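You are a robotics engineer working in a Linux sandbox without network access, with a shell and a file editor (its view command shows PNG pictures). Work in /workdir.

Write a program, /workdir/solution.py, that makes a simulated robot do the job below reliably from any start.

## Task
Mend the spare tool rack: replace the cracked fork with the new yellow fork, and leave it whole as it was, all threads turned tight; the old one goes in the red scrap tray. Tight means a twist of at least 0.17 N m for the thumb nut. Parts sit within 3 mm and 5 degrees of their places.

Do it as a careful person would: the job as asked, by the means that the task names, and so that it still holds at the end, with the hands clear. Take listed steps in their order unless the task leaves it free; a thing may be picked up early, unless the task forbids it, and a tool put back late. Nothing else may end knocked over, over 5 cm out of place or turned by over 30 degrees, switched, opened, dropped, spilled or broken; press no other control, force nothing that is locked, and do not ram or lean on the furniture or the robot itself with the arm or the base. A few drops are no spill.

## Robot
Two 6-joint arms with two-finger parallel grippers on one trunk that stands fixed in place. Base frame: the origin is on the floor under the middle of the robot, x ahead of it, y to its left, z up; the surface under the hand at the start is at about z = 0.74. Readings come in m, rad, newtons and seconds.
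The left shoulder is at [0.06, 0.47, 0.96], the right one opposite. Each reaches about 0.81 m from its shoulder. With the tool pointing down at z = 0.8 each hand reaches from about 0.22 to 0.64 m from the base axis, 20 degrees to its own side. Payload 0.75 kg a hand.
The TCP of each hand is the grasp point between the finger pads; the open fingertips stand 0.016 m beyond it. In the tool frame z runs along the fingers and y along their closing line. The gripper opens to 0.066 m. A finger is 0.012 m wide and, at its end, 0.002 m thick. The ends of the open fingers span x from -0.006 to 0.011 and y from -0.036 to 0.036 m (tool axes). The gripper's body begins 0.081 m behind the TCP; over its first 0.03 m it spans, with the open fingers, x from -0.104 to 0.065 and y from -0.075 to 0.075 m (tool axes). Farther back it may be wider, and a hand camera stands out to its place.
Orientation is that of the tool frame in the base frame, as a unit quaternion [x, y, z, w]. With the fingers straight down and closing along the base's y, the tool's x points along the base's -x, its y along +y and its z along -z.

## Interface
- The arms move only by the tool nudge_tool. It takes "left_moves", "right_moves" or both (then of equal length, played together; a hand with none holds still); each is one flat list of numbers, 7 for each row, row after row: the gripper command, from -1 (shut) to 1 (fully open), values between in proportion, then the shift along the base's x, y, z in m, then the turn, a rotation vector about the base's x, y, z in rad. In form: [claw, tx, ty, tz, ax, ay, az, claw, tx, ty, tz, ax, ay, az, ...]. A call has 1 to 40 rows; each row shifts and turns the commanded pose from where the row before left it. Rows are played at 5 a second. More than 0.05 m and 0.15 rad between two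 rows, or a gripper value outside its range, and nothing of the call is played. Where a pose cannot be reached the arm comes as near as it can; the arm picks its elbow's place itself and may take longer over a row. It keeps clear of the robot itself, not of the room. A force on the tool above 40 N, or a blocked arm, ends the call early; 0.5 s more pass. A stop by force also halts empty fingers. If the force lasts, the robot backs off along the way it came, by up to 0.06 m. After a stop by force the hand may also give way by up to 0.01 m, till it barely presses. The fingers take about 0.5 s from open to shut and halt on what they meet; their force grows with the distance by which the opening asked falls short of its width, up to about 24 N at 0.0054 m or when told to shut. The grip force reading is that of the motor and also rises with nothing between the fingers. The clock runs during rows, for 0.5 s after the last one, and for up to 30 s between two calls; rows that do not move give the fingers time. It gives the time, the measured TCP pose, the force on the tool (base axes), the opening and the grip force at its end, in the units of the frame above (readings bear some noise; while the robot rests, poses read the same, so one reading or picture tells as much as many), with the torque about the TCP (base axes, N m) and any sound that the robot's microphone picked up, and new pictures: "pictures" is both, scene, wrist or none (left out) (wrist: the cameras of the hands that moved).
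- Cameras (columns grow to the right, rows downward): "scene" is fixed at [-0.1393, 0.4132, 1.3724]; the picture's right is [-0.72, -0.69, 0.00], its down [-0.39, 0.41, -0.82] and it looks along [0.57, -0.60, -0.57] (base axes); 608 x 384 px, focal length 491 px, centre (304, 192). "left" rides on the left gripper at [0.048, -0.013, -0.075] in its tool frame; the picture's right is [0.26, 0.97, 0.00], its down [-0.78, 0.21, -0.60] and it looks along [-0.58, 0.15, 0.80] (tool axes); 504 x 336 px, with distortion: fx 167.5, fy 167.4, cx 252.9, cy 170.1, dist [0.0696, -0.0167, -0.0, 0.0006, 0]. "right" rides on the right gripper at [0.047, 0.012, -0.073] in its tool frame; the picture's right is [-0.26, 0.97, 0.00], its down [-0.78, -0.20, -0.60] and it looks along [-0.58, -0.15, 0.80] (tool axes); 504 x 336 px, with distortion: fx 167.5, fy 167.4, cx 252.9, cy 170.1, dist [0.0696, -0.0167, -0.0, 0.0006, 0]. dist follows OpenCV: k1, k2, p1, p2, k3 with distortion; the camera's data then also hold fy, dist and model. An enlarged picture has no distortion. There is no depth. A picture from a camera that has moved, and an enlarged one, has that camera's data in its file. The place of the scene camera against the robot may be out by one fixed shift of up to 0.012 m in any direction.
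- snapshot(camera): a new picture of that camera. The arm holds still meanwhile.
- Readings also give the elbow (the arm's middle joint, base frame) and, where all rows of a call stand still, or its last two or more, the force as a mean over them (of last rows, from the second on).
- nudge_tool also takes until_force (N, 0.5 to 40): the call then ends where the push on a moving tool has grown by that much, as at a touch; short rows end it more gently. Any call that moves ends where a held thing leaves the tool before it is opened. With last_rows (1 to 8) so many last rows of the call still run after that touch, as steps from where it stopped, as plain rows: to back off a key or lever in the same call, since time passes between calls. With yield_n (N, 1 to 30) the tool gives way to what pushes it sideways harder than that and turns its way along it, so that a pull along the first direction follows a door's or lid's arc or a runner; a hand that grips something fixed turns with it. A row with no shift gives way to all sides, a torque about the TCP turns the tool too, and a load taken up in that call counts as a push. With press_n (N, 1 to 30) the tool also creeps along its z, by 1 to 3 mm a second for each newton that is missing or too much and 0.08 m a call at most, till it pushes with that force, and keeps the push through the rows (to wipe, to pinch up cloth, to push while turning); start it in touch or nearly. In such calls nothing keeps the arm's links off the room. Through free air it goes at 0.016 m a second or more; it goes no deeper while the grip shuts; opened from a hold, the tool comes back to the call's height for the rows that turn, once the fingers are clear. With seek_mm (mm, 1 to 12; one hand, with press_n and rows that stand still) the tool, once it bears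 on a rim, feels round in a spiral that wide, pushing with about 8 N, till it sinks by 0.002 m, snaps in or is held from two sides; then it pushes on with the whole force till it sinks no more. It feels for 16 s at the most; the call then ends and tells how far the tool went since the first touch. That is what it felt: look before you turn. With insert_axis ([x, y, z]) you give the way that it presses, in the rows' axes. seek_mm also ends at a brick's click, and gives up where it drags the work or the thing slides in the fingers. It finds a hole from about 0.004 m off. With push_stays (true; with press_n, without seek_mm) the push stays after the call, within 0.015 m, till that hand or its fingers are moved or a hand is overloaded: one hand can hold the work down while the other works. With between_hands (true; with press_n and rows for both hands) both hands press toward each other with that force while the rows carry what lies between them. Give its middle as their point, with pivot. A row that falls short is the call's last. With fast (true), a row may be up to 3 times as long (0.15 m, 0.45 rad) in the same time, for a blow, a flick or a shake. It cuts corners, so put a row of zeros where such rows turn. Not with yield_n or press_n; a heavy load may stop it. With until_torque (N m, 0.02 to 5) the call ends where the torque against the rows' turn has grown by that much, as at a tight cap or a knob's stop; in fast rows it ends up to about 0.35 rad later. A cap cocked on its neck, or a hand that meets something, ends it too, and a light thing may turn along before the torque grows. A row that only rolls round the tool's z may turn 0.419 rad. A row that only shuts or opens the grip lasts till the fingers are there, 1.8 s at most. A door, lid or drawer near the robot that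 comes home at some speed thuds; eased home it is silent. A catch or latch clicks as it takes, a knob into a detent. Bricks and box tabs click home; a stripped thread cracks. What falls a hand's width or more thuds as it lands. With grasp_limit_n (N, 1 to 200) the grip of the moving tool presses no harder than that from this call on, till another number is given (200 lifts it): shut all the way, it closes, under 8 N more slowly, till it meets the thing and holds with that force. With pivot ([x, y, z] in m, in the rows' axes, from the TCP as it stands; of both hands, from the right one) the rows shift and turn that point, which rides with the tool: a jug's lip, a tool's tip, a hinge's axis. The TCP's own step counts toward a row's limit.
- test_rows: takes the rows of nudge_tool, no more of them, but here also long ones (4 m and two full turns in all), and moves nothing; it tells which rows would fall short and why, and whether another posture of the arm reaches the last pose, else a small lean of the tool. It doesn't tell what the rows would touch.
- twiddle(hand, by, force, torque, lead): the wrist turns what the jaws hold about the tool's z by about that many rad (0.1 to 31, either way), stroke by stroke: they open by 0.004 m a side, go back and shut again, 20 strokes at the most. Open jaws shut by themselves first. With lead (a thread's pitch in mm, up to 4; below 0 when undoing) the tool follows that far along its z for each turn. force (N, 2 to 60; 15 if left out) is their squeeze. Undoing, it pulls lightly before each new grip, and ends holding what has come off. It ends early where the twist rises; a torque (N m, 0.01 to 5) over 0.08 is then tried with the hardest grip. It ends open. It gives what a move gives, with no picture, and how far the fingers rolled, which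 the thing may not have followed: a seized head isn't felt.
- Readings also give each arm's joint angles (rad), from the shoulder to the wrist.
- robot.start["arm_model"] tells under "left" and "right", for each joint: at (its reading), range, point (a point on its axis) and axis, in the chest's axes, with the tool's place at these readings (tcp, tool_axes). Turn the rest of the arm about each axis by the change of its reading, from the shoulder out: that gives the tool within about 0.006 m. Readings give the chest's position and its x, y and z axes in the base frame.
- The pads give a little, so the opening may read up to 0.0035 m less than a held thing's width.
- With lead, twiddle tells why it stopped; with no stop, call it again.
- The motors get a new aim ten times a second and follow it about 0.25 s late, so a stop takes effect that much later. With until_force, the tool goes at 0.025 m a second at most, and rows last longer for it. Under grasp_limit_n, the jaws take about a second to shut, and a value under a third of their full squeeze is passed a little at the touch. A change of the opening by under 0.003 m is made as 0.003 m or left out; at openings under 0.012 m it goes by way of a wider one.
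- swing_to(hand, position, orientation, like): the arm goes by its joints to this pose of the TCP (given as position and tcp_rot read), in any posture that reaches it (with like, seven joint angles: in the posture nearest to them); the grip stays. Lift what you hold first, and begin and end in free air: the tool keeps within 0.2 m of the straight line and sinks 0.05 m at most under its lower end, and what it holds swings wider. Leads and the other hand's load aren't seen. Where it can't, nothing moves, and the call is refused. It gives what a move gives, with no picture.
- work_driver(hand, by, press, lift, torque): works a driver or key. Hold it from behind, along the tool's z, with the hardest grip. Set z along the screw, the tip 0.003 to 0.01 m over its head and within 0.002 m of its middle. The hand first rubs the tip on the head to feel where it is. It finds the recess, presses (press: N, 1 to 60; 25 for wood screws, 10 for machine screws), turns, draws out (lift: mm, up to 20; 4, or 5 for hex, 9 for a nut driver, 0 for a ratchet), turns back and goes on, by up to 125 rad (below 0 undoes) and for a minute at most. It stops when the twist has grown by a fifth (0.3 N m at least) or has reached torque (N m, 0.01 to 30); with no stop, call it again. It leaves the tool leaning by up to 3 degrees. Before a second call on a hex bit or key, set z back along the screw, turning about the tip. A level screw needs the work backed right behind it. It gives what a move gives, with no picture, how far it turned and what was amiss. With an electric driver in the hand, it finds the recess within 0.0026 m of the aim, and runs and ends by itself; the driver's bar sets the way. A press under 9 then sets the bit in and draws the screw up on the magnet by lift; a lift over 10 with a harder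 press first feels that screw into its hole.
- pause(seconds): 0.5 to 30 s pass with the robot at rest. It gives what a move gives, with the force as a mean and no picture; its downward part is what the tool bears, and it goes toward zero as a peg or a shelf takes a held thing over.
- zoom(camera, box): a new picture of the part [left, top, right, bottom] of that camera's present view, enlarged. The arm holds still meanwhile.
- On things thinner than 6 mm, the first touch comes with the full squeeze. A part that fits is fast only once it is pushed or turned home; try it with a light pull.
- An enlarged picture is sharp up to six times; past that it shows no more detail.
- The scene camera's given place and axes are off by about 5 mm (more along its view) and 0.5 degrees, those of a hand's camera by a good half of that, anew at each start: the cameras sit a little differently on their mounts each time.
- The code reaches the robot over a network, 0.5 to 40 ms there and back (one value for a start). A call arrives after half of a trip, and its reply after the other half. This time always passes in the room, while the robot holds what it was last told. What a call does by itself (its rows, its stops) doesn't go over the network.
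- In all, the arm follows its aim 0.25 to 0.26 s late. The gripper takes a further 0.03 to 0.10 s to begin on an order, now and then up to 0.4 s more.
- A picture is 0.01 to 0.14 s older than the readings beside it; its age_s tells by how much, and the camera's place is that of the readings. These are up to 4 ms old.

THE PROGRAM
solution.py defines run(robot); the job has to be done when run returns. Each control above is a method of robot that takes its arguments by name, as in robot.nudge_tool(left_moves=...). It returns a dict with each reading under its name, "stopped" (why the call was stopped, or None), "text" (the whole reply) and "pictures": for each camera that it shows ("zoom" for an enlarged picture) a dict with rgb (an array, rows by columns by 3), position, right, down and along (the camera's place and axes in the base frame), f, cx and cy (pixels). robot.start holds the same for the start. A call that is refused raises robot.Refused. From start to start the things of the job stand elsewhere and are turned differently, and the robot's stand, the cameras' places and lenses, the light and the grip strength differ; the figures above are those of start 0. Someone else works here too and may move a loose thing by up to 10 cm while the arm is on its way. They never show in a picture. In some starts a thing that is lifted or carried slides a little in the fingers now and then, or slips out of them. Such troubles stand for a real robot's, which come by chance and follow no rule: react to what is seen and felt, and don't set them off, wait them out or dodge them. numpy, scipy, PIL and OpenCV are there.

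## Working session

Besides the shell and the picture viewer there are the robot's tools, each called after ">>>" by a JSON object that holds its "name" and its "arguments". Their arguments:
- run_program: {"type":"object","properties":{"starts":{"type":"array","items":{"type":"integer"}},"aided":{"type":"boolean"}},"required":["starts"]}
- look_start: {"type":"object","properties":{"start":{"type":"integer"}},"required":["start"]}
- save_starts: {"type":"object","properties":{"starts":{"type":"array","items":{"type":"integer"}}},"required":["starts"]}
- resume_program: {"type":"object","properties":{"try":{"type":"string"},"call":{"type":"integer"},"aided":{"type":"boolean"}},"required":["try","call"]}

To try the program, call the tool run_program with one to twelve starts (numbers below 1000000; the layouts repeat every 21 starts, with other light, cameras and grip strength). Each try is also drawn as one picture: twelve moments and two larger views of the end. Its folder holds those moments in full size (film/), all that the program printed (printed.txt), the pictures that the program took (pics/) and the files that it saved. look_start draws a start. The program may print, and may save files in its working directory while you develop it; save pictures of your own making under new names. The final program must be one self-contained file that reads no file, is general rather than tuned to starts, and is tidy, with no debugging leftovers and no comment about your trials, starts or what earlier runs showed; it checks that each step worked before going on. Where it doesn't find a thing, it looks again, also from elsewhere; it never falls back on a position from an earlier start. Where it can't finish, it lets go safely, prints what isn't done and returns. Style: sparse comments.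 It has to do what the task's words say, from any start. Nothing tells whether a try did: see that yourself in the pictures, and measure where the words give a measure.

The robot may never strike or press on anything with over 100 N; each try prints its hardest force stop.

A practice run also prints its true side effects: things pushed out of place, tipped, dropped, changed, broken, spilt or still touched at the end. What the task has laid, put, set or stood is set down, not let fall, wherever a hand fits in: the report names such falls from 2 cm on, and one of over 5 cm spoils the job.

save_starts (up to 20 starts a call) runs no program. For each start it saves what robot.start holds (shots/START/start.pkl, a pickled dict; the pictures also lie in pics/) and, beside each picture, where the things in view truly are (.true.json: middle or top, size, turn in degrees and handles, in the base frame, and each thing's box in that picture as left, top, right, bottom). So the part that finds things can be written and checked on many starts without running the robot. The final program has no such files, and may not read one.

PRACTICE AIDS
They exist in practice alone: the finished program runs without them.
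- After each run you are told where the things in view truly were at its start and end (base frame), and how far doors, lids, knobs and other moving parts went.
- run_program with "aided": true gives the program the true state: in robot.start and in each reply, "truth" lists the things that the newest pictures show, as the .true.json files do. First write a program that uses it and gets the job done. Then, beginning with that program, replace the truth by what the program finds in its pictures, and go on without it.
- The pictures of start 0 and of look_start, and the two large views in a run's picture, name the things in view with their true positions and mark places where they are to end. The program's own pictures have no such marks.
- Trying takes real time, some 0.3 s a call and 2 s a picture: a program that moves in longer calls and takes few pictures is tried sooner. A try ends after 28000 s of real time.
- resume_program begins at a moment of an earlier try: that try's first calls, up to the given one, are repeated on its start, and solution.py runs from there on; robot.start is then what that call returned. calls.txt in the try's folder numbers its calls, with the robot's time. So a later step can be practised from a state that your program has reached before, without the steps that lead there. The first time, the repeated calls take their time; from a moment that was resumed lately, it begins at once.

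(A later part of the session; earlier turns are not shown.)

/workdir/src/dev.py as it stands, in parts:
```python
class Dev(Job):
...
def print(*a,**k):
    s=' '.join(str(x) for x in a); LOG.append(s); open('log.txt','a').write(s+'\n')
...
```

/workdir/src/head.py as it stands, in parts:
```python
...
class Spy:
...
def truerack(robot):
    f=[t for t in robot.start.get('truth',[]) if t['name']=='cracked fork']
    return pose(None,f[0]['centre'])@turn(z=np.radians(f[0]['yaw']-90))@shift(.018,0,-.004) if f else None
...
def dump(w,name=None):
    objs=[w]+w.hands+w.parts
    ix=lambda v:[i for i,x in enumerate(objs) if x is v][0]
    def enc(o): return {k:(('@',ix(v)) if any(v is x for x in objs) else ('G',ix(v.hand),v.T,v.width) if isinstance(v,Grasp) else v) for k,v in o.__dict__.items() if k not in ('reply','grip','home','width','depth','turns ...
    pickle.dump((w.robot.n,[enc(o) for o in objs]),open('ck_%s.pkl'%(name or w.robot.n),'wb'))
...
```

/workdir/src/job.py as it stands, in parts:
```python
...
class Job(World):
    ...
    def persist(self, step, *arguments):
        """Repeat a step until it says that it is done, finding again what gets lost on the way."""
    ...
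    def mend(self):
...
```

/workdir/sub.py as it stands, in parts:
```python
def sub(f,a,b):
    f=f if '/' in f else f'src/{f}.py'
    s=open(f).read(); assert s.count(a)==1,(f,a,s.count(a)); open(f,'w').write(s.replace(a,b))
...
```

```bash
cd /workdir; cat src/arm.py src/eye.py src/model.py src/find.py
```

```text
import numpy as np
from scipy.spatial.transform import Rotation as Rot
from vis import *

UPPER, FOREARM, HAND = np.array([.06, 0, .3]), .3, .1997
LIMITS = np.array([[-3.0, 3.0], [-1.75, 1.17], [.5, 3.0], [-2.9, 2.9], [.15, 2.12], [-3.0, 3.0]])
STIFFNESS = np.array([43, 265, 227, 78, 37, 10.4])
LEVERS = np.array([.55, .55, .4, .2, .2, .05])
WRIST_TO_TOOL = turn(y=np.pi / 2)
OPEN = .066


class Trouble(Exception):
    pass


def between(A, B, t):
    v = Rot.from_matrix(B[:3, :3] @ A[:3, :3].T).as_rotvec()
    return pose(turn(*t * v)[:3, :3] @ A[:3, :3], A[:3, 3] + t * (B[:3, 3] - A[:3, 3]))


def gap(A, B):
    d = untwist(inv(A) @ B)
    return np.linalg.norm(d[:3]), np.linalg.norm(d[3:])


class Chain:
    def __init__(self, name):
        self.name, self.sign = name, -1 if name == 'left' else 1
        self.shoulder = np.array([.06, -.47 * self.sign, .96])

    def frames(self, q):
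        s = self.sign
        steps = [turn(y=q[1]), shift(*UPPER) @ turn(y=q[2] - np.pi / 2), shift(FOREARM) @ turn(x=s * q[3]),
                 turn(y=q[4]), turn(x=s * q[5])]
        out = [pose(None, self.shoulder) @ turn(z=s * q[0])]
        for step in steps:
            out.append(out[-1] @ step)
        return out

    def fk(self, q):
        return self.frames(q)[-1] @ shift(HAND) @ WRIST_TO_TOOL

    def torques(self, q, force, reach=HAND):
        """Joint torques of a force (base axes) that acts this far from the wrist."""
        F, s = self.frames(q), self.sign
        axes = [s * F[0][:3, 2], F[1][:3, 1], F[2][:3, 1], s * F[3][:3, 0], F[4][:3, 1], s * F[5][:3, 0]]
        return (np.cross(apply(F[5], (reach, 0, 0)) - np.array(F)[:, :3, 3], force) * axes).sum(1)

    def solve(self, T):
        v = T[:3, 3] - HAND * T[:3, 2] - self.shoulder
        upper, offset = np.linalg.norm(UPPER), np.arctan2(UPPER[0], UPPER[2])
        bend = np.arccos(np.clip((v @ v - upper ** 2 - FOREARM ** 2) / (2 * upper * FOREARM), -1, 1))
        rise = np.arctan2(v[2], np.hypot(*v[:2])) \
            + np.arctan2(FOREARM * np.sin(bend), upper + FOREARM * np.cos(bend))
        waist, lean, elbow = np.arctan2(v[1], v[0]), np.pi / 2 - rise - offset, bend + offset
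        A = (inv(turn(z=waist) @ turn(y=lean + elbow - np.pi / 2)) @ T @ inv(WRIST_TO_TOOL))[:3, :3]
        return np.array([self.sign * waist, lean, elbow, self.sign * np.arctan2(A[1, 0], -A[2, 0]),
                         np.arccos(np.clip(A[0, 0], -1, 1)), self.sign * np.arctan2(A[0, 1], A[0, 2])])


class Arm(Chain):
    """Steers an arm by its joints, making up for their sag and friction."""

    def __init__(self, rig, name):
        super().__init__(name)
        self.rig, self.claw, self.load = rig, 1., 0.
        self.trim = np.zeros((2, 6))
        self.note(rig.robot.start)
        self.cmd = self.q.copy()

    def note(self, reply):
        get = lambda key: reply[f'{self.name}_{key}']
        self.read = pose(Rot.from_quat(get('tcp_rot')).as_matrix(), get('position'))
        self.q, self.width, self.force = self.solve(self.read), get('width'), np.array(get('ft_force'))
        self.torque = np.array(get('torque'))

    def lag(self, q, way):
        """How far each joint stays beyond its command when it goes up (1), down (-1) or stands (0)."""
        lever = self.torques(q, (0, 0, -1), .1)
        middle = MM * (np.array([0, -2, 7, 0, 0, 0]) + np.array([0, 53, 0, 60, 30, 0]) * lever)
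        half = MM * (np.array([2.3, 5, 9, 4, 5.5, 4.5]) + np.array([0, 30, 0, 0, 0, 0]) * abs(lever))
        weight = self.torques(q, (0, 0, -self.load)) / STIFFNESS
        return middle + weight - way * half + (1 + way) / 2 * self.trim[0] + (1 - way) / 2 * self.trim[1]

    def swing(self, q):
        T = self.fk(q)
        self.rig.call('swing_to', hand=self.name, position=T[:3, 3].tolist(), like=np.insert(q, 2, 0).tolist(),
                      orientation=Rot.from_matrix(T[:3, :3]).as_quat().tolist())
        self.cmd = q.copy()

    def play(self, steps, **options):
        """Play (joint command, opening) steps; False if the robot stopped early."""
        rows, last = [], self.fk(self.cmd)
        for q, width in steps:
            T = self.fk(q)
            d, a = T[:3, 3] - last[:3, 3], Rot.from_matrix(T[:3, :3] @ last[:3, :3].T).as_rotvec()
            n = int(max(np.linalg.norm(d) / .048, np.linalg.norm(a) / .145)) + 1
            self.claw = self.claw if width is None else float(np.clip(2 * width / OPEN - 1, -1, 1))
            rows += [([self.claw, *np.round(d / n, 7), *np.round(a / n, 7)], q)] * n
            last = T
        for k in range(0, len(rows), 40):
            flat = [float(x) for row, _ in rows[k:k + 40] for x in row]
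            reply = self.rig.call('nudge_tool', **{self.name + '_moves': flat}, pictures='none', **options)
            self.cmd = rows[k:k + 40][-1][1].copy()
            if reply['stopped']:
                print(f'{self.name} hand: {reply["stopped"]}')
                self.swing(self.q - self.lag(self.q, 0))
                return False
        return True

    def steps(self, path, force=(0, 0, 0), slack=.0003):
        """Commands that take the joints along a path, and the way each joint last went."""
        out, q, way = [], self.q, np.zeros(6)
        for k, aim in enumerate(path):
            ahead = path[min(k + 2, len(path) - 1)] - q
            new = np.where((abs(ahead) * LEVERS > slack) | (way * ahead > 0), np.sign(ahead), 0)
            push = self.torques(aim, force) / STIFFNESS
            if k == 0:
                out.append((q - self.lag(q, new) + push, None))
            way, q = new, np.where(new * (aim - q) > 0, aim, q)
            out.append((q - self.lag(q, way) + push, None))
        return out, way

    def follow(self, path, rest=2, learn=0., force=(0, 0, 0), slack=.0003, width=None, **options):
        steps, way = self.steps(path, force, slack)
        first = [] if width is None else [(self.cmd, width)]
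        done = self.play(first + steps + steps[-1:] * rest, **options)
        if done:
            miss = np.clip(self.q - path[-1], -.01, .01)
            self.trim = np.clip(self.trim + learn * miss * [way > 0, way < 0], -.012, .012)
        return done

    def grip(self, width, **options):
        self.play([(self.cmd, width)], **options)
        return self.width

    def relax(self):
        self.play([(self.q - self.lag(self.q, 0), None)])
from arm import *
from model import *

FULL, WIDE, TIPS = (20, 0, 484, 309), (60, 10, 444, 266), (170, 90, 340, 203)
TIP = shift(.003, 0, .016)
# What the motors' readings may be off by: the rack's pose, the joints' zeros, their give, and a local rest.
DOUBT = np.array([.02, .02, .006, .005, .005, .06] + [.03] * 6 + [.01, .05, .03, .03] + [.0006] * 3 + [.002] * 3)


def tool(p, azimuth=0, tilt=0):
    """Pose of the fingertips at p, the hand leaning by tilt toward -x turned by azimuth (degrees)."""
    return pose(None, p) @ turn(z=np.radians(azimuth)) @ turn(y=np.pi - np.radians(tilt))


class Hand(Arm):
    """An arm that learns from its camera where its fingertips truly are in the rack's frame."""

    def __init__(self, rig, name):
        super().__init__(rig, name)
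        self.camera = inv(self.read) @ View(rig.robot.start['pictures'][name]).T
        self.mount, self.base = inv(TIP) @ self.camera, np.eye(4)
        self.x, self.P, self.seen_at = np.zeros(len(DOUBT)), np.diag(DOUBT ** 2), self.q

    def tip_at(self, q, x=None):
        x = self.x if x is None else x
        give = np.r_[0, x[12:16], 0] * self.torques(q, (0, 0, -1), .1)
        return twist(x[:6]) @ self.base @ self.fk(q + x[6:12] + give) @ TIP @ twist(x[16:] * self.nearness(q))

    def nearness(self, q):
        return np.exp(-np.sum(np.square(q - self.seen_at)) / .3)

    @property
    def tip(self):
        return self.tip_at(self.q)

    def joints(self, T):
        """The joint readings that put the fingertips at T, or None."""
        aim = inv(twist(self.x[:6]) @ self.base)
        exact = self.solve(aim @ T @ inv(TIP))
        if exact[2] < LIMITS[2, 0] - .05:
            return None
        q = exact - self.x[6:12]
        for _ in range(2):
            q = q + exact - self.solve(aim @ self.tip_at(q) @ inv(TIP))
        return q if (q > LIMITS[:, 0]).all() and (q < LIMITS[:, 1]).all() else None

    def path(self, poses):
        out = [self.joints(T) for T in poses]
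        if any(q is None for q in out):
            raise Trouble('a pose is out of reach')
        return out

    def line(self, T, step=.02, start=None):
        start = self.tip if start is None else start
        d, a = gap(start, T)
        n = int(max(d / step, a / (6 * step))) + 1
        return [between(start, T, (k + 1) / n) for k in range(n)]

    def move(self, T, step=.02, **options):
        return self.follow(self.path(self.line(T, step)), **options)

    def settle(self, T, tolerance=.0008, point=(0, 0, 0), tries=6):
        """Move to T in free air until a point of the hand is within the tolerance."""
        miss = lambda: np.linalg.norm(apply(self.tip, point) - apply(T, point))
        for _ in range(tries):
            if miss() < tolerance and gap(self.tip, T)[1] < .012:
                break
            self.move(T, .006 if miss() < .03 else .02, learn=.35 if miss() < .03 else 0, slack=tolerance / 2)
        return miss()

    def sink(self, T, tolerance=.0007):
        """Come down onto T in free air, so that the joints can go on downward without turning back."""
        for _ in range(4):
            self.move(raised(T, .005), .004, learn=.2)
            self.move(T, .003, learn=.4)
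            if np.linalg.norm((self.tip - T)[:3, 3] * (1, 1, .3)) < tolerance:
                break

    def look(self, box=WIDE):
        view = View(self.rig.robot.zoom(camera=self.name, box=list(box))['pictures']['zoom'])
        self.read = view.T @ inv(self.camera)
        self.q = self.solve(self.read)
        return view

    def calibrate(self):
        view, parts = self.look(TIPS), fingers(self.width)
        along = self.mount[:3, 2]
        for seed in (0, .006, -.006, .012, -.012):
            K, share, _ = fit([(view, self.mount)], parts, pose(None, seed * along), spread_of(*[.005] * 3, *[.003] * 3),
                              reaches=(36, 24, 12, 6, 3, 3), pivot=self.mount)
            if share > .8:
                self.mount = inv(K) @ self.mount
                return True
        return False

    def jacobian(self, q):
        back = inv(self.tip_at(q))
        return np.array([untwist(back @ self.tip_at(q, self.x + 1e-5 * e)) / 1e-5 for e in np.eye(len(DOUBT))]).T

    def doubt(self, q):
        J = self.jacobian(q)
        return np.sqrt(np.diag(J @ self.P @ J.T) @ [1, 1, 1, .01, .01, .01])

    def locate(self, parts, held=(), view=None, least=.55):
        """Correct the hand's own pose by a picture of the rack; returns how well the picture fitted."""
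        self.view = view = view or self.look()
        keep = np.r_[np.ones(16), np.full(6, .9 * self.nearness(self.q))]
        self.x, self.P = self.x * keep, self.P * np.outer(keep, keep) + np.diag((1 - keep ** 2) * DOUBT ** 2)
        self.seen_at = self.q
        T, J = self.tip, self.jacobian(self.q)
        S = J @ self.P @ J.T
        others = [(m, T @ L) for m, L in fingers(self.width) + list(held)]
        for reaches in [(10, 5, 3)] * int(self.doubt(self.q) < .003) + [(30, 20, 12, 6, 3), (50, 36, 24, 16, 10, 6, 3)]:
            G, share, left = fit([(view, T @ self.mount)], parts, np.eye(4), S, others, reaches, T)
            if share > least:
                gain = self.P @ J.T @ np.linalg.inv(S)
                self.x = self.x + gain @ untwist(inv(T) @ inv(G) @ T)
                self.P = self.P - gain @ (S - left) @ gain.T
                break
        return share


class Rig:
    def __init__(self, robot):
        self.robot = robot
        self.hands = [Hand(self, name) for name in ('left', 'right')]

    def call(self, control, **arguments):
        self.reply = getattr(self.robot, control)(**arguments)
        for hand in self.hands:
            hand.note(self.reply)
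        return self.reply
from vis import *

# Rack frame: origin between the studs of the middle fork on the rail's top, x to the back, z up.
PITCH, STUD_Y, SEAT_X, TABLE_Z, RAIL_Z = .1085, .022, -.057, -.105, .845
FORK_H, STRIP_H, NUT_H = .009, .008, .014


def fork_mesh(look):
    arc = [(-57 + 19 * np.cos(a), 19 * np.sin(a)) for a in np.linspace(np.pi / 2, .39, 6)]
    half = [(25, 32), (-62, 31.9), (-80, 31.4), (-98, 30.3), (-99.7, 28.5), (-99.7, 24), (-98, 22.3),
            (-74.5, 16.1), (-62, 18.9)] + arc + [(-28, 6.1)]
    return prism(half + [(x, -y) for x, y in half[::-1]], 0, 9, look)


FORK, OLD_FORK = fork_mesh(YELLOW), fork_mesh(ORANGE)
STRIP = box(-9, 9, -31, 31, 0, 8, DARK, .7)
NUT = lathe([(7, 0), (7, 4), (11, 4.01), (11, 14)], BRASS, .7)
STUD = lathe([(3, 0), (3, 26.5), (2, 28)], STEEL, 0, 10)
RAIL = box(-33, 25, -154, 154, -99, 0, WHITE, .3)
BASE = box(-37.5, 32, -179, 179, -105, -99, DARK, .3)
HOLDER = [lathe([(15.4, 12), (8.6, 60)], STEEL, .3),
          lathe([(23, 9), (23, 12)], STEEL, .3),
          lathe([(18, -2), (18, 9)], STEEL, 0),
          lathe([(23, -5), (23, -2)], STEEL, 0),
          lathe([(12, -15), (12, -5)], STEEL, 0),
          lathe([(8, 60.5), (7.8, 64.6), (4, 64.61), (4, 74.5), (5.7, 76), (5.7, 79.3), (4, 81.6)], DARK, .5, 12),
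          lathe([(17, -42), (17, -20)], DARK, .3),
          lathe([(5, -75), (5, -42)], BRASS, 0, 8)]
TABLE_TOP = box(-250, 60, -700, 350, -200, -105, TABLE, 0)
TRAY = [box(-79, 79, -61, 61, 0, 2, RED), box(-79, -75, -61, 61, 0, 25, RED), box(75, 79, -61, 61, 0, 25, RED),
        box(-79, 79, -61, -57, 0, 25, RED), box(-79, 79, 57, 61, 0, 25, RED)]


def station(y, fork=FORK, strip=True, nuts=(-1, 1), holder=True):
    parts = [(STUD, shift(0, y + s * STUD_Y)) for s in (-1, 1) if s not in nuts]
    parts += [(NUT, shift(0, y + s * STUD_Y, FORK_H + STRIP_H)) for s in nuts]
    parts += [(fork, shift(0, y))] if fork else []
    parts += [(STRIP, shift(0, y, FORK_H))] if strip else []
    return parts + ([(m, shift(SEAT_X, y)) for m in HOLDER] if holder else [])


def rack_parts(**middle):
    return station(0, **middle) + station(PITCH) + station(-PITCH) + [(m, np.eye(4)) for m in (RAIL, BASE, TABLE_TOP)]


def finger_meshes(s):
    flip = lambda ring: [(x, s * y, z) for x, y, z in ring[::s]]
    tip = loft([flip([(-13.1, 3, -14), (13.4, 3, -14), (13.4, 15.9, -14), (-6, 14, -14)]),
                flip([(-2.1, 0, 15.9), (7.7, 0, 16), (7.7, 1.95, 16), (-2.1, 1.95, 15.9)])], FINGER)
    neck = [(-12.5, 3.3, -13), (13, 3.3, -13), (13, 15, -13), (-25, 6, -50), (17, 6, -38), (17, 27, -38), (-20, 25, -50)]
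    root = [(-22, 6, -50), (-22, 26, -50)] + [(x, y, z) for x, z in ((18, -35), (28, -42), (28, -52), (20, -82), (-16, -82))
                                              for y in (4, 27)]
    return [tip] + [hull(flip(part), FINGER, 0) for part in (neck, root)]


FINGERS = {s: finger_meshes(s) for s in (-1, 1)}


def fingers(width):
    return [(m, shift(-.003, s * width / 2, -.016)) for s in (-1, 1) for m in FINGERS[s]]
from model import *

CELL = .0025


def likeness(view, look, hidden):
    """How much each pixel looks like the material rather than like the table, from 0 to 1."""
    if look == RED:
        like = (view.red - .55) / .3
    elif look == DARK:
        table = ~hidden & (view.yellow > .2) & (view.yellow < .7)
        level = np.median(view.bright[table]) if table.any() else 0
        like = np.minimum((level - view.bright - .15) / .3, (.45 - view.yellow) / .15)
    else:
        like = np.minimum((view.yellow - .6) / .25, (1. - view.red) / .2)
    return (np.clip(like, 0, 1) * ~hidden).astype(np.float32)


def stencil(parts, yaw):
    """Kernel that weighs the parts, seen from above, against a band around them."""
    size = int(max(np.linalg.norm(apply(L, m.verts)[:, :2], axis=1).max() for m, L in parts) / CELL) + 6
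    inner = np.zeros((2 * size + 1,) * 2, np.uint8)
    for mesh, L in parts:
        P = apply(turn(z=yaw) @ L, mesh.verts)[:, :2] / CELL + size
        for face in mesh.faces:
            cv2.fillPoly(inner, [np.round(P[face] * 16).astype(np.int32)], 1, shift=4)
    band = cv2.dilate(inner, np.ones((9, 9), np.uint8)) - inner
    inner = cv2.erode(inner, np.ones((2, 2), np.uint8))
    return (inner / inner.sum() - band / band.sum()).astype(np.float32)


def candidates(view, C, parts, z, area, yaws, others=()):
    """Scores and poses, best first, at which level parts with their base at height z match the picture."""
    index, _ = render(view, [(m, inv(C) @ L) for m, L in others])
    hidden = cv2.dilate((index >= 0).astype(np.uint8), np.ones((7, 7), np.uint8)) > 0
    xs, ys = np.arange(*area[:2], CELL), np.arange(*area[2:], CELL)
    height = z + .6 * max(m.verts[:, 2].max() for m, _ in parts)
    P = apply(inv(C), np.stack([*np.meshgrid(xs, ys), np.full((len(ys), len(xs)), height)], -1))
    uv = np.clip(view.project(P), -10, 2000).astype(np.float32)
    plan = cv2.remap(likeness(view, parts[0][0].look, hidden), uv[..., 0], uv[..., 1], cv2.INTER_LINEAR)
    scores = np.array([cv2.filter2D(plan, -1, stencil(parts, yaw), borderType=cv2.BORDER_CONSTANT) for yaw in yaws])
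    best, out = scores.max(0), []
    for _ in range(3):
        j, i = np.unravel_index(best.argmax(), best.shape)
        out.append((best[j, i], shift(xs[i], ys[j], z) @ turn(z=yaws[scores[:, j, i].argmax()])))
        best[max(j - 8, 0):j + 9, max(i - 8, 0):i + 9] = -1
    return out


def redness(view, C, T):
    """Median redness of the plate of a fork at T."""
    spots = np.array([(x, y, FORK_H) for x in (-.034, -.028, -.022, -.016) for y in (-.026, -.019, -.012, .012, .019, .026)])
    uv = view.project(apply(inv(C) @ T, spots))
    red, yellow = (map_coordinates(im, uv.T[::-1], order=1, mode='constant') for im in (view.red, view.yellow))
    return np.median(red[yellow > .6]) if (yellow > .6).sum() > 3 else np.nan
```

```bash
cd /workdir; cat src/vis.py; cat src/head.py src/dev.py src/mock.py src/sim.py mk.sh build.py res.py sub.py
```

```text
import cv2
import numpy as np
from scipy.ndimage import map_coordinates
from scipy.spatial import ConvexHull
from scipy.spatial.transform import Rotation as Rot

MM = 0.001
UNKNOWN, YELLOW, ORANGE, BRASS, DARK, WHITE, STEEL, TABLE, FINGER, RED = range(10)
# Look of each material: yellowness, log brightness, and how far that brightness can be trusted.
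LOOKS = np.array([[.2, 0, 0], [1.05, .5, .7], [.95, .2, .6], [1., -.1, .5], [.05, -.9, 1], [0, .5, .8],
                  [.2, -.1, .4], [.35, 0, .8], [.05, -1.4, 1], [.6, -.1, .5]])


def pose(R=None, p=(0, 0, 0)):
    T = np.eye(4)
    T[:3, 3] = p
    if R is not None:
        T[:3, :3] = R
    return T


def shift(x=0., y=0., z=0.):
    return pose(None, (x, y, z))


def turn(x=0., y=0., z=0.):
    return pose(cv2.Rodrigues(np.array([x, y, z], float))[0])


def raised(T, height):
    return shift(z=height) @ T


def twist(v):
    return pose(turn(*v[3:])[:3, :3], v[:3])


def untwist(T):
    return np.r_[T[:3, 3], Rot.from_matrix(T[:3, :3]).as_rotvec()]


def inv(T):
    return pose(T[:3, :3].T, -T[:3, :3].T @ T[:3, 3])


def apply(T, P):
    return np.asarray(P) @ T[:3, :3].T + T[:3, 3]


def spread_of(*sigmas):
    return np.diag(np.square(sigmas))


class Mesh:
    """Closed surface of flat faces, wound anticlockwise as seen from outside; given in mm."""

    def __init__(self, verts, faces, look, trust=1.):
        self.verts, self.faces, self.look, self.trust = np.array(verts, float) * MM, faces, look, trust
        self.centres = np.array([self.verts[f].mean(0) for f in faces])
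        n = np.array([np.cross(self.verts[f], self.verts[np.roll(f, -1)]).sum(0) for f in faces])
        self.normals = n / np.linalg.norm(n, axis=1)[:, None]
        owner = {(a, b): k for k, f in enumerate(faces) for a, b in zip(f, np.roll(f, -1))}
        self.edges = np.array([(a, b, k, owner[b, a]) for (a, b), k in owner.items() if (b, a) in owner])


def loft(rings, look, trust=1.):
    n, m = len(rings[0]), len(rings)
    faces = [list(range(n))[::-1], list(range(n * (m - 1), n * m))]
    faces += [[j * n + i, j * n + (i + 1) % n, (j + 1) * n + (i + 1) % n, (j + 1) * n + i]
              for j in range(m - 1) for i in range(n)]
    return Mesh(np.concatenate(rings), faces, look, trust)


def prism(outline, z0, z1, look, trust=1.):
    return loft([[(x, y, z) for x, y in outline] for z in (z0, z1)], look, trust)


def box(x0, x1, y0, y1, z0, z1, look, trust=1.):
    return prism([(x0, y0), (x1, y0), (x1, y1), (x0, y1)], z0, z1, look, trust)


def lathe(profile, look, trust=1., n=20, at=(0, 0)):
    a = np.arange(n) * 2 * np.pi / n
    return loft([np.c_[at[0] + r * np.cos(a), at[1] + r * np.sin(a), np.full(n, z)] for r, z in profile], look, trust)


def hull(points, look, trust=1.):
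    P = np.array(points, float)
    H = ConvexHull(P)
    faces = [list(f if np.cross(P[f[1]] - P[f[0]], P[f[2]] - P[f[0]]) @ e[:3] > 0 else f[::-1])
             for f, e in zip(H.simplices, H.equations)]
    return Mesh(P, faces, look, trust)


class View:
    """An undistorted picture with the camera's reported pose."""

    def __init__(self, pic):
        self.rgb, self.f = np.asarray(pic['rgb']), pic['f']
        self.c = np.array([pic['cx'], pic['cy']]) - .5
        if pic.get('dist') is not None:
            K = np.array([[self.f, 0, self.c[0]], [0, pic.get('fy', self.f), self.c[1]], [0, 0, 1]])
            new = np.array([[self.f, 0, self.c[0]], [0, self.f, self.c[1]], [0, 0, 1]])
            self.rgb = cv2.undistort(self.rgb, K, np.array(pic['dist'], float), None, new)
        axes = np.array([pic['right'], pic['down'], pic['along']], float).T
        self.T = pose(Rot.from_matrix(axes).as_matrix(), pic['position'])
        self.h, self.w = self.rgb.shape[:2]
        im = cv2.GaussianBlur(self.rgb.astype(np.float32), (0, 0), .8)
        light = im.mean(2) + 14
        self.yellow = ((im[..., 0] + im[..., 1]) / 2 - im[..., 2]) / light
        self.red = (im[..., 0] - im[..., 1]) / light
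        self.bright = np.log(light)

    def project(self, P):
        return self.f * P[..., :2] / np.maximum(P[..., 2:], 1e-3) + self.c

    def inside(self, uv, margin=2):
        return (uv > margin).all(-1) & (uv < (self.w - 1 - margin, self.h - 1 - margin)).all(-1)


def render(view, items):
    """Index and inverse depth of the nearest of the (mesh, pose in the camera) items at each pixel."""
    index = np.full((view.h, view.w), -1, np.int16)
    near = np.zeros((view.h, view.w), np.float32)
    xs, ys = (np.arange(view.w) - view.c[0]) / view.f, (np.arange(view.h) - view.c[1]) / view.f
    for k, (mesh, T) in enumerate(items):
        P = apply(T, mesh.verts)
        uv = view.project(P)
        if P[:, 2].max() < .01 or (uv.max(0) < 0).any() or (uv.min(0) > (view.w, view.h)).any():
            continue
        N = mesh.normals @ T[:3, :3].T
        d = (N * apply(T, mesh.centres)).sum(1)
        for j in np.flatnonzero(d < -1e-6):
            Q = P[mesh.faces[j]]
            if Q[:, 2].min() < .008:
                Q = clip_near(Q, .008)
                if len(Q) < 3:
                    continue
            q = view.project(Q)
            x0, y0 = np.maximum(np.floor(q.min(0)).astype(int), 0)
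            x1, y1 = np.minimum(np.ceil(q.max(0)).astype(int) + 1, (view.w, view.h))
            if x1 <= x0 or y1 <= y0:
                continue
            mask = np.zeros((y1 - y0, x1 - x0), np.uint8)
            cv2.fillPoly(mask, [np.round((q - (x0, y0)) * 16).astype(np.int32)], 1, shift=4)
            w = (N[j, 0] * xs[None, x0:x1] + N[j, 1] * ys[y0:y1, None] + N[j, 2]) / d[j]
            w = np.clip(w, 1 / Q[:, 2].max(), 1 / Q[:, 2].min())
            win = (mask > 0) & (w > near[y0:y1, x0:x1])
            near[y0:y1, x0:x1][win] = w[win]
            index[y0:y1, x0:x1][win] = k
    return index, near


def clip_near(Q, z):
    out = []
    for a, b in zip(Q, np.roll(Q, -1, 0)):
        if a[2] >= z:
            out.append(a)
        if (a[2] >= z) != (b[2] >= z):
            out.append(a + (b - a) * (z - a[2]) / (b[2] - a[2]))
    return np.array(out)


def outline(view, items, count, spacing=4.):
    """Visible outline points of the first count items: place, tangent, expected contrast, trust, item."""
    index, near = render(view, items)
    looks = np.array([m.look for m, _ in items] + [UNKNOWN])
    hidden = cv2.dilate((looks[index] == FINGER).astype(np.uint8), np.ones((9, 9), np.uint8)) > 0
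    rows = []
    for k, (mesh, T) in enumerate(items[:count]):
        if mesh.trust <= 0 or not (index == k).any():
            continue
        P = apply(T, mesh.verts)
        front = ((mesh.normals @ T[:3, :3].T) * apply(T, mesh.centres)).sum(1) < 0
        e = mesh.edges[front[mesh.edges[:, 2]] & ~front[mesh.edges[:, 3]]]
        e = e[np.minimum(P[e[:, 0], 2], P[e[:, 1], 2]) > .008]
        A, B = P[e[:, 0]], P[e[:, 1]]
        length = np.minimum(np.linalg.norm(view.project(A) - view.project(B), axis=1), 2000)
        n = np.diff(np.r_[0, np.round(np.cumsum(length) / spacing)]).astype(int)
        if not n.sum():
            continue
        i = np.repeat(np.arange(len(e)), n)
        t = np.concatenate([(np.arange(m) + .5) / m for m in n if m])[:, None]
        X = 1 / ((1 - t) / A[i, 2:] + t / B[i, 2:]) * ((1 - t) * A[i] / A[i, 2:] + t * B[i] / B[i, 2:])
        D = (B - A)[i] / np.linalg.norm((B - A)[i], axis=1)[:, None]
        uv, normal = image_line(view, X, D)
        ok = view.inside(uv, 5)
        X, D, uv, normal = X[ok], D[ok], uv[ok], normal[ok]
        at = lambda image, s: image[tuple(np.round(uv + s * normal).astype(int).T[::-1])]
        ok = (at(index, -1.5) == k) & (at(index, 2.2) != k) & (at(near, 2.2) < 1 / (X[:, 2] * (1 - 5 / view.f)))
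        ok &= looks[at(index, 2.2)] != mesh.look
        ok &= at(near, -1.5) < 1 / (X[:, 2] * (1 - 20 / view.f))
        if mesh.look != FINGER:
            ok &= ~at(hidden, 0)
        outer = LOOKS[looks[at(index, 2.2)]]
        contrast = LOOKS[mesh.look, :2] - outer[:, :2]
        contrast[:, 1] *= .7 * np.minimum(LOOKS[mesh.look, 2], outer[:, 2])
        if mesh.look in (FINGER, DARK):
            contrast[outer[:, 2] == 0] = (0, -.6)
        ok &= np.linalg.norm(contrast, axis=1) > .25
        rows.append(np.c_[X, D, contrast, np.full(len(X), mesh.trust), np.full(len(X), k)][ok])
    return np.concatenate(rows) if rows else np.zeros((0, 10))


def image_line(view, X, D):
    uv = view.project(X)
    t = view.project(X + 1e-4 * D) - uv
    t /= np.linalg.norm(t, axis=1)[:, None] + 1e-12
    return uv, np.c_[-t[:, 1], t[:, 0]]


def edge_scores(view, uv, normal, contrast, reach):
    s = np.arange(-reach - 1, reach + 2.)
    along = np.c_[normal[:, 1], -normal[:, 0]]
    pts = uv[:, None, None] + s[None, :, None, None] * normal[:, None, None] \
        + np.array([-1.5, 0, 1.5])[None, None, :, None] * along[:, None, None]
    grid = [pts[..., 1], pts[..., 0]]
    unit = contrast / np.linalg.norm(contrast, axis=1)[:, None]
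    line = sum(w * unit[:, i:i + 1] * map_coordinates(im, grid, order=1, mode='nearest').mean(2)
               for i, (w, im) in enumerate(((1, view.yellow), (.7, view.bright))))
    return s[1:-1], line[:, :-2] - line[:, 2:]


def find_edges(view, uv, normal, contrast, reach):
    s, score = edge_scores(view, uv, normal, contrast, reach)
    peak = (score[:, 1:-1] >= score[:, :-2]) & (score[:, 1:-1] >= score[:, 2:])
    j = 1 + np.argmax(peak * np.minimum(score[:, 1:-1], .35) * np.exp(-.5 * (s[1:-1] / (.8 * reach)) ** 2), 1)
    a, b, c = (score[np.arange(len(j)), j + o] for o in (-1, 0, 1))
    ok = (b >= a) & (b >= c) & (b > .06)
    return s[j] + np.clip(.5 * (a - c) / np.minimum(a - 2 * b + c, -1e-6), -.5, .5), ok * np.clip(b / .2, 0, 1)


def fit(views, parts, T, spread, others=(), reaches=(12, 6, 3), pivot=None):
    """Refine the pose T of a rigid group of (mesh, pose) parts, seen in (view, camera pose) pairs.

    spread is the prior's covariance about the pivot. Returns the pose, the share of the outline that lies
    on an edge, and the covariance that is left."""
    pivot = np.eye(4) if pivot is None else pivot
    prior, G = T @ pivot, T @ pivot
    W = np.linalg.inv(spread)
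    H, share = W, 0.
    for reach in reaches:
        seen = []
        for view, C in views:
            items = [(m, inv(C) @ G @ inv(pivot) @ L) for m, L in parts] + [(m, inv(C) @ L) for m, L in others]
            o = outline(view, items, len(parts))
            back = inv(G) @ C
            if len(o):
                seen.append((view, C, apply(back, o[:, :3]), o[:, 3:6] @ back[:3, :3].T, o[:, 6:8], o[:, 8]))
        if not seen:
            break
        for _ in range(2):
            found = []
            for view, C, X, D, contrast, trust in seen:
                A = inv(C) @ G
                uv, normal = image_line(view, apply(A, X), D @ A[:3, :3].T)
                s, w = find_edges(view, uv, normal, contrast, reach)
                found.append((uv + s[:, None] * normal, normal, w * trust))
            for width in (1., .6, .4, .4):
                H, g, hits, total = W.copy(), -W @ untwist(inv(prior) @ G), 0., 0.
                for (view, C, X, _, _, trust), (target, normal, w) in zip(seen, found):
                    A = inv(C) @ G
                    P = apply(A, X)
                    r = ((target - view.project(P)) * normal).sum(1)
                    dP = view.f / P[:, 2:] * np.c_[normal, -(normal * P[:, :2]).sum(1) / P[:, 2]] @ A[:3, :3]
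                    J = np.c_[dP, np.cross(X, dP)]
                    weight = w / (1 + (r / (width * reach * .5)) ** 2) ** 2 / 2.5 ** 2
                    H += J.T @ (J * weight[:, None])
                    g += J.T @ (weight * r)
                    hits += (trust * (w > 0) * (abs(r) < np.maximum(1.5, .0006 * view.f / P[:, 2]))).sum()
                    total += trust.sum()
                G = G @ twist(np.linalg.solve(H, g))
                share = hits / total
    return twist(untwist(G @ inv(pivot))), share, np.linalg.inv(H)
import base64, pickle, time, zlib
np.set_printoptions(precision=1, suppress=True, linewidth=170)
def fmt(T):
    v=untwist(T); return '%s %s'%(v[:3]*1000, np.degrees(v[3:]))
def off(a,T):
    return '%s %s'%((a.tip[:3,3]-T[:3,3])*1000, np.degrees(untwist(a.tip@inv(T))[3:]))
class Spy:
    def __init__(self,robot,n=0):
        self.r,self.start,self.Refused,self.n,self.t,self.truth=robot,robot.start,robot.Refused,n,0,{}
        self.last=robot.start
    def __getattr__(self,k):
        def f(**a):
            self.n+=1; r=getattr(self.r,k)(**a); self.t=r.get('time_s',self.t); self.last=r
            if 'sound' in r['text'] or 'heard' in r['text']: print('   SOUND',self.n,[l for l in r['text'].split('\n') if 'sound' in l or 'heard' in l])
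            return r
        return f
def truerack(robot):
    f=[t for t in robot.start.get('truth',[]) if t['name']=='cracked fork']
    return pose(None,f[0]['centre'])@turn(z=np.radians(f[0]['yaw']-90))@shift(.018,0,-.004) if f else None
def tru(w,name,near=None,r=.05):
    out=[]
    if getattr(w,'rack',None) is None: return out
    for t in w.robot.last.get('truth',[]):
        if 'centre' not in t: continue
        c=apply(inv(w.rack),t['centre'])
        if name in t['name'] and (near is None or np.linalg.norm(c[:2]-near[:2])<r):
            out.append('%s yaw %.0f tilt %s'%(c*1000,(t['yaw']-np.degrees(np.arctan2(w.rack[1,0],w.rack[0,0]))-90+180)%360-180,t['tilt']))
    return out
PLAIN=(int,float,bool,str,np.ndarray,np.generic,tuple,dict,type(None))
def dump(w,name=None):
    objs=[w]+w.hands+w.parts
    ix=lambda v:[i for i,x in enumerate(objs) if x is v][0]
    def enc(o): return {k:(('@',ix(v)) if any(v is x for x in objs) else ('G',ix(v.hand),v.T,v.width) if isinstance(v,Grasp) else v) for k,v in o.__dict__.items() if k not in ('reply','grip','home','width','depth','turns','height') and (isinstance(v,PLAIN) or any(v is x for x in objs))}
    pickle.dump((w.robot.n,[enc(o) for o in objs]),open('ck_%s.pkl'%(name or w.robot.n),'wb'))
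def restore(cls,robot,blob):
    n,st=pickle.loads(zlib.decompress(base64.b64decode(blob)))
    spy=Spy(robot,n); fake=dict(robot.start); z=dict(rgb=np.zeros((8,8,3),np.uint8),f=1,cx=1,cy=1,right=[1,0,0],down=[0,1,0],along=[0,0,1],position=[0,0,0])
    fake['pictures']={'left':z,'right':z}
    if 'left_position' not in fake: fake.update(robot.pause(seconds=.5)); fake['pictures']={'left':z,'right':z}; spy.n+=1
    spy.start=fake; w=cls(spy); objs=[w]+w.hands+w.parts
    for o,d in zip(objs,st):
        for k,v in d.items():
            tag=v[0] if isinstance(v,tuple) and v and isinstance(v[0],str) else None
            setattr(o,k,objs[v[1]] if tag=='@' else Grasp(objs[v[1]],*v[2:]) if tag=='G' else v)
    for h in w.hands: h.note(fake)
    for h in w.hands: h.swing(h.q-h.lag(h.q,0))
    return w
class Dev(Job):
    def note(self,what,hand,G,part):
        s='%3d %5.0f %-9s %s w%.1f'%(self.robot.n,self.robot.t,what,off(hand,G),hand.width*1000)
        if what.split()[0] in TRUE and getattr(self,'rack',None) is not None:
            self.robot.snapshot(camera=hand.name); c={'cracked fork':(-.018,0,.0045),'new fork':(-.018,0,.0045),'clamp strip':(0,0,.004),'thumb nut':(0,0,.007),'tool holder':(0,0,.004)}[part.name]
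            P=part.pose@shift(*c); s+=' | %s | %s'%(fmt(P),tru(self,{'new fork':'yellow fork'}.get(part.name,part.name),P[:3,3],.03))
        print(s)
    def keep(self,hand,part=None,T=None):
        items=self.items(lambda p:p is not part)+(part.items(T) if part else [])+[(m,hand.tip@L) for m,L in fingers(hand.width)]
        CAMS[self.robot.n]=(hand.tip@hand.mount,[(REG[id(m)],L) for m,L in items],hand.tip); pickle.dump(CAMS,open('cams.pkl','wb'))
    def spot(self,hand,part,view):
        ok=super().spot(hand,part,view); print('    spot',self.robot.n,part.name,ok and fmt(part.T)); self.keep(hand); return ok
    def measure(self,hand,part,*a,**k):
        T,share=super().measure(hand,part,*a,**k); self.keep(hand,part,T); print('    measure',self.robot.n,part.name,'%.2f'%share,fmt(inv(part.pose@part.grip)@T@part.grip)); return T,share
    def look(self,hand,least=.5):
        T=hand.tip; share=hand.locate(self.items(lambda p: p.mounted), self.held(hand), least=least); self.keep(hand); print('    look',self.robot.n,'%.2f'%share,off(hand,T)); return share>least
CAMS={}; REG={id(eval(k)):k for k in 'FORK OLD_FORK STRIP NUT STUD RAIL BASE TABLE_TOP'.split()+['HOLDER[%d]'%i for i in range(len(HOLDER))]+['TRAY[%d]'%i for i in range(5)]+['FINGERS[%d][%d]'%(s,i) for s in(-1,1) for i in range(3)]}
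TRUE={'held','lies','pulled','out','parked','down','over','probe','seat','true'}
import builtins, traceback
LOG=[]
def print(*a,**k):
    s=' '.join(str(x) for x in a); LOG.append(s); open('log.txt','a').write(s+'\n')
def run(robot):
    t=time.process_time()
    try: main(robot)
    except Exception as e: print(traceback.format_exc()); LOG.append(repr(e))
    builtins.print(LOG[-1][:200],'| cpu',int(time.process_time()-t))
import sys,json,pickle,time; sys.path.insert(0,'src')
from job import *
np.set_printoptions(precision=1,suppress=True,linewidth=170)
def truth(s):
    out=[]
    for c in ('scene','left','right'): out+=json.load(open(f'shots/{s}/pics/000_{c}.true.json'))['things']
    f=[t for t in out if t['name']=='cracked fork'][0]; P=lambda f:pose(None,f['centre'])@turn(z=np.radians(f['yaw']-90))@shift(.018,0,-.004)
    n=[t for t in out if t['name']=='yellow fork' and t['centre'][2]<.8]
    return P(f),(inv(P(f))@P(n[0]) if n else None)
class R:
    def __init__(s,st): s.start=pickle.load(open(f'shots/{st}/start.pkl','rb'))
def make(s,cls=Job):
    w=cls(R(s)); rack,new=truth(s)
    for h in w.hands: h.base=inv(rack); h.q=h.solve(tool((.26,-.36*h.sign,1.08),0,10)); h.cmd=h.q.copy(); h.read=h.fk(h.q)
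    w.new.T=None if new is None else level(new,TABLE_Z); w.tray.T=shift(-.097,-.283,TABLE_Z); w.assign_hands(); return w
def load_ck(run,name,start,cls=Job):
    import glob
    n,st=pickle.load(open(glob.glob(f'runs/{run}*')[0]+f'/ck_{name}.pkl','rb')); w=cls(R(start)); objs=[w]+w.hands+w.parts
    for o,d in zip(objs,st):
        for k,v in d.items():
            tag=v[0] if isinstance(v,tuple) and v and isinstance(v[0],str) else None
            setattr(o,k,objs[v[1]] if tag=='@' else Grasp(objs[v[1]],*v[2:]) if tag=='G' else v)
    return w
def fmt(T):
    v=untwist(T); return '%s %s'%(v[:3]*1000, np.degrees(v[3:]))
"""Kinematic dry run of the whole plan."""
from mock import *
import job, traceback
class Dry(Job):
    verbose=False
    def setup(w):
        w.worst=(1,None); w.moves=0; w.log=[]
        for h in w.hands:
            def follow(path,width=None,h=h,**k):
                h.q=path[-1].copy(); h.cmd=h.q.copy(); h.read=h.fk(h.q); w.moves+=1
                if width is not None: h.grip(width)
                return True
            def grip(width,h=h,**k):
                h.width=width if width>0 else w.expect; return h.width
            h.follow,h.grip,h.relax,h.swing=follow,grip,lambda:None,lambda q,h=h:h.follow([q])
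            h.look=lambda *a:None; h.width=OPEN
    def travel(w,hand,T,width=None):
        room=w.room(hand); ex=points_of(w.held(hand)); wd=max(hand.width,width or 0); path=room.route(hand,T,wd,ex)
        c=min(room.clearance(hand,q,wd,ex) for q in path)
        if c<w.worst[0]: w.worst=c,w.step
        hand.follow(path,width=width)
    def look(w,*a): return True
    def measure(w,hand,part,*a,**k): return part.pose,1.
    def spot(w,*a): return True
    def prepare(w): return True
    def take(w,part,grasp): w.expect=grasp.width; w.log.append(f'{grasp.hand.name[0]}:{part.name.split()[0]}'); return super().take(part,grasp)
    def lower(w,hand,G,depth):
        p=[p for p in w.parts if p.hand is hand][0]; z=w.floor
        hand.move(raised(hand.tip,z-p.pose[2,3])); return True
    def set_down(w,part,T): w.floor=T[2,3]; w.log.append('(%d,%d)'%tuple(T[:2,3]*1000)); return super().set_down(part,T)
    def put_on(w,part,seat,yaw=0.): w.floor=seat; return super().put_on(part,seat,yaw)
    def reach_nut(w,nut,plan): w.expect=.02; w.off=True; return super().reach_nut(nut,plan)
    def start_nut(w,nut): w.off=False; return super().start_nut(nut)
    def comes_off(w,nut): return w.off
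    def twist_nut(w,nut,plan): return .3,1
    def pull_holder(w): w.expect=.03; return super().pull_holder()
    def persist(w,step,*a):
        w.step=step.__name__+' '+' '.join(getattr(x,'name','') for x in a[:1]); t=time.process_time(); super().persist(step,*a)
        if w.verbose: print(w.step,'%.1f'%(time.process_time()-t),w.log[-2:])
def dry(s,change=None):
    w=make(s,Dry); w.setup(); t=time.process_time()
    if w.new.T is None: w.new.T=shift(-.15,.2,TABLE_Z)
    if change: change(w)
    try: w.mend(); res='ok'
    except Trouble as e: res=f'FAIL in {w.step}: {e}'+(traceback.format_exc() if Dry.verbose else '')
    print(s,w.worker.name,res,'cpu %.0f'%(time.process_time()-t),'worst %.1f %s'%(w.worst[0]*1000,w.worst[1]),' '.join(w.log),flush=True)
if __name__=='__main__':
    Dry.verbose=len(sys.argv)==2
    for s in sys.argv[1:]: dry(int(s))
python3 build.py vis model arm eye find plan world job head src/dev.py ${1:-/tmp/main.py} && python3 -c "import solution"
import sys,re
local=('vis','model','kin','arm','eye','plan','job','find','world')
out=[];imports=[]
for f in sys.argv[1:]:
    s=open(f if '/' in f else f'src/{f}.py').read()
    keep=[]
    for l in s.split('\n'):
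        m=re.match(r'from (\w+) import \*',l)
        if m and m.group(1) in local: continue
        if re.match(r'(import|from) ',l):
            if l not in imports: imports.append(l)
            continue
        keep.append(l)
    out.append('\n'.join(keep).strip('\n'))
imports.sort(key=lambda l:(l.startswith('from'),l))
open('solution.py','w').write('\n'.join(imports)+'\n\n'+'\n\n\n'.join(out)+'\n')
import sys,glob,base64,zlib,os,pickle
d=glob.glob(f'runs/{sys.argv[1]}*')[0]; raw=open(f'{d}/ck_{sys.argv[2]}.pkl','rb').read()
print(os.path.basename(d),'call',pickle.loads(raw)[0])
open('/tmp/blob.py','w').write('BLOB="%s"\n'%base64.b64encode(zlib.compress(raw)).decode())
os.system('python3 build.py vis model arm eye find plan world job head src/dev.py /tmp/blob.py /tmp/main.py && python3 -c "import solution"')
def sub(f,a,b):
    f=f if '/' in f else f'src/{f}.py'
    s=open(f).read(); assert s.count(a)==1,(f,a,s.count(a)); open(f,'w').write(s.replace(a,b))
def rep(f,start,end,new):
    f=f if '/' in f else f'src/{f}.py'
    s=open(f).read(); assert s.count(start)==1,(f,start,s.count(start)); a=s.index(start); b=s.index(end,a+1) if end else len(s); open(f,'w').write(s[:a]+new+s[b:])
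```

```bash
cd /workdir; cat >> src/dev.py <<'EOF'
EOF
python3 - <<'EOF'
from sub import *
s=open('/workdir/src/dev.py').read()
if 'def persist' not in s:
    sub('dev',"    def keep(self","""    def persist(self,step,*a):
        t=time.process_time(); name=step.__name__+'_'+'_'.join(getattr(x,'name','').split(' ')[0] for x in a[:1])
        print('=== %s call %d t %.0f'%(name,self.robot.n,self.robot.t)); dump(self,'%d_%s'%(self.robot.n,name)); super().persist(step,*a)
    def keep(self""")
EOF
cat > /tmp/main.py <<'EOF'
def main(robot):
    w=Dev(Spy(robot)); w.rack=truerack(robot); w.mend(); print('DONE',w.robot.n,w.robot.t)
EOF
sh mk.sh; ls runs | tail -3
```

```text
023_start1
024_start1
025_start1
```

>>> {"name": "run_program", "arguments": {"starts": [1,3,9], "aided": true}}

```text
start 1: the program ran to its end; ended at 2017 s after 995 calls; force stops 2, the hardest at 40 N; side effects: old fork is still touched; old fork left is still touched; picture: runs/026_start1/film.png
truly, at the start (base frame, m): yellow fork middle [0.447, 0.211, 0.849], turned 90.0 degrees; clamp strip middle [0.465, 0.211, 0.858], turned -90.0 degrees; spare tool holder middle [0.408, 0.211, 0.849], turned -90.0 degrees; yellow fork middle [0.368, 0.323, 0.744], turned -36.0 degrees; clamp strip middle [0.465, 0.103, 0.858], turned -90.0 degrees; spare tool holder middle [0.408, 0.103, 0.849], turned -90.0 degrees; yellow fork middle [0.447, -0.006, 0.849], turned 90.0 degrees; clamp strip middle [0.465, -0.006, 0.858], turned -90.0 degrees; spare tool holder middle [0.408, -0.006, 0.849], turned -90.0 degrees; thumb nut middle [0.465, 0.234, 0.869], turned -90.0 degrees; thumb nut middle [0.465, 0.19, 0.869], turned -90.0 degrees; thumb nut middle [0.465, 0.125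, 0.869], turned -90.0 degrees; thumb nut middle [0.465, 0.081, 0.869], turned -90.0 degrees; thumb nut middle [0.465, 0.017, 0.869], turned -90.0 degrees; thumb nut middle [0.465, -0.027, 0.869], turned -90.0 degrees; cracked fork middle [0.447, 0.103, 0.849], turned 90.0 degrees
truly, at the end (base frame, m): yellow fork middle [0.447, 0.211, 0.849], turned 90.0 degrees; clamp strip middle [0.465, 0.211, 0.858], turned -90.0 degrees; spare tool holder middle [0.408, 0.211, 0.849], turned -90.0 degrees; yellow fork middle [0.447, 0.104, 0.849], turned 90.0 degrees; clamp strip middle [0.466, 0.104, 0.858], turned -90.0 degrees; spare tool holder middle [0.275, 0.071, 0.763], turned -62.0 degrees; yellow fork middle [0.447, -0.006, 0.849], turned 90.0 degrees; clamp strip middle [0.465, -0.006, 0.858], turned -90.0 degrees; spare tool holder middle [0.408, -0.006, 0.849], turned -90.0 degrees; thumb nut middle [0.465, 0.234, 0.869], turned -90.0 degrees; thumb nut middle [0.465, 0.19, 0.869], turned -90.0 degrees; thumb nut middle [0.465, 0.081, 0.869], turned 30.0 degrees; thumb nut middle [0.465, 0.017, 0.869], turned -90.0 degrees; cracked fork middle [0.35, -0.177, 0.812], turned -179.0 degrees; red scrap tray top [0.369, -0.179, 0.744], turned -90.0 degrees; left sprung finger middle [0.376, -0.237, 0.812], turned to 0.2 degrees (shut 0.0, open 16.0)
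truly, parts that move: left sprung finger turns from 0 (shut) to 16 (open) degrees: 0.2 at the start, 0.2 to 0.2 on the way, 0.2 at the end
Trouble('the scrap tray is not to be seen') | cpu 75

start 3: the program ran to its end; ended at 745 s after 239 calls; force stops 0; side effects: fork nutb is still touched; spare holder is still touched; picture: runs/026_start3/film.png
truly, at the start (base frame, m): yellow fork middle [0.447, 0.111, 0.849], turned 90.0 degrees; clamp strip middle [0.465, 0.111, 0.858], turned -90.0 degrees; spare tool holder middle [0.408, 0.111, 0.849], turned -90.0 degrees; yellow fork middle [0.297, 0.082, 0.744], turned 93.0 degrees; clamp strip middle [0.465, 0.003, 0.858], turned -90.0 degrees; spare tool holder middle [0.408, 0.003, 0.849], turned -90.0 degrees; yellow fork middle [0.447, -0.106, 0.849], turned 90.0 degrees; clamp strip middle [0.465, -0.106, 0.858], turned -90.0 degrees; spare tool holder middle [0.408, -0.106, 0.849], turned -90.0 degrees; thumb nut middle [0.465, 0.134, 0.869], turned -90.0 degrees; thumb nut middle [0.465, 0.09, 0.869], turned -90.0 degrees; thumb nut middle [0.465, 0.025, 0.869], turned -90.0 degrees; thumb nut middle [0.465, -0.019, 0.869], turned -90.0 degrees; thumb nut middle [0.465, -0.083, 0.869], turned -90.0 degrees; thumb nut middle [0.465, -0.127, 0.869], turned -90.0 degrees; cracked fork middle [0.447, 0.003, 0.849], turned 90.0 degrees
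truly, at the end (base frame, m): yellow fork middle [0.447, 0.111, 0.849], turned 90.0 degrees; clamp strip middle [0.465, 0.111, 0.858], turned -90.0 degrees; spare tool holder middle [0.408, 0.111, 0.849], turned -90.0 degrees; yellow fork middle [0.297, 0.082, 0.744], turned 93.0 degrees; clamp strip middle [0.465, 0.003, 0.858], turned -90.0 degrees; spare tool holder middle [0.294, -0.393, 0.866], turned -27.0 degrees; yellow fork middle [0.447, -0.106, 0.849], turned 90.0 degrees; clamp strip middle [0.465, -0.106, 0.858], turned -90.0 degrees; spare tool holder middle [0.408, -0.106, 0.849], turned -90.0 degrees; thumb nut middle [0.465, 0.134, 0.869], turned -90.0 degrees; thumb nut middle [0.465, 0.09, 0.869], turned -90.0 degrees; thumb nut middle [0.282, 0.161, 0.747], turned -166.0 degrees; thumb nut middle [0.066, 0.093, 0.147], turned -23.0 degrees; thumb nut middle [0.465, -0.083, 0.869], turned -90.0 degrees; thumb nut middle [0.465, -0.127, 0.869], turned -90.0 degrees; cracked fork middle [0.447, 0.003, 0.849], turned 90.0 degrees
Trouble('the thumb nut is not to be seen') | cpu 71

start 9: the program ran to its end; ended at 2831 s after 1534 calls; force stops 0; side effects: none; picture: runs/026_start9/film.png
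truly, at the start (base frame, m): yellow fork middle [0.497, 0.111, 0.849], turned 90.0 degrees; clamp strip middle [0.515, 0.111, 0.858], turned -90.0 degrees; spare tool holder middle [0.458, 0.111, 0.849], turned -90.0 degrees; yellow fork middle [0.405, 0.175, 0.744], turned 131.0 degrees; clamp strip middle [0.515, 0.003, 0.858], turned -90.0 degrees; spare tool holder middle [0.458, 0.003, 0.849], turned -90.0 degrees; yellow fork middle [0.497, -0.106, 0.849], turned 90.0 degrees; clamp strip middle [0.515, -0.106, 0.858], turned -90.0 degrees; spare tool holder middle [0.458, -0.106, 0.849], turned -90.0 degrees; thumb nut middle [0.515, 0.134, 0.869], turned -90.0 degrees; thumb nut middle [0.515, 0.09, 0.869], turned -90.0 degrees; thumb nut middle [0.515, 0.025, 0.869], turned -90.0 degrees; thumb nut middle [0.515, -0.019, 0.869], turned -90.0 degrees; thumb nut middle [0.515, -0.083, 0.869], turned -90.0 degrees; thumb nut middle [0.515, -0.127, 0.869], turned -90.0 degrees; cracked fork middle [0.497, 0.003, 0.849], turned 90.0 degrees
truly, at the end (base frame, m): yellow fork middle [0.497, 0.111, 0.849], turned 90.0 degrees; clamp strip middle [0.515, 0.111, 0.858], turned -90.0 degrees; spare tool holder middle [0.458, 0.111, 0.849], turned -90.0 degrees; yellow fork middle [0.498, 0.003, 0.849], turned 90.0 degrees; clamp strip middle [0.516, 0.004, 0.858], turned -90.0 degrees; spare tool holder middle [0.431, 0.003, 0.849], turned -99.0 degrees; yellow fork middle [0.497, -0.106, 0.849], turned 90.0 degrees; clamp strip middle [0.515, -0.106, 0.858], turned -90.0 degrees; spare tool holder middle [0.458, -0.106, 0.849], turned -90.0 degrees; thumb nut middle [0.515, 0.134, 0.869], turned -90.0 degrees; thumb nut middle [0.515, 0.09, 0.869], turned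 -90.0 degrees; thumb nut middle [0.515, 0.025, 0.87], turned 171.0 degrees; thumb nut middle [0.515, -0.019, 0.869], turned -154.0 degrees; thumb nut middle [0.515, -0.083, 0.869], turned -90.0 degrees; thumb nut middle [0.515, -0.127, 0.869], turned -90.0 degrees; cracked fork middle [0.434, -0.28, 0.748], turned 110.0 degrees
DONE 1534 2831.4 | cpu 132
```

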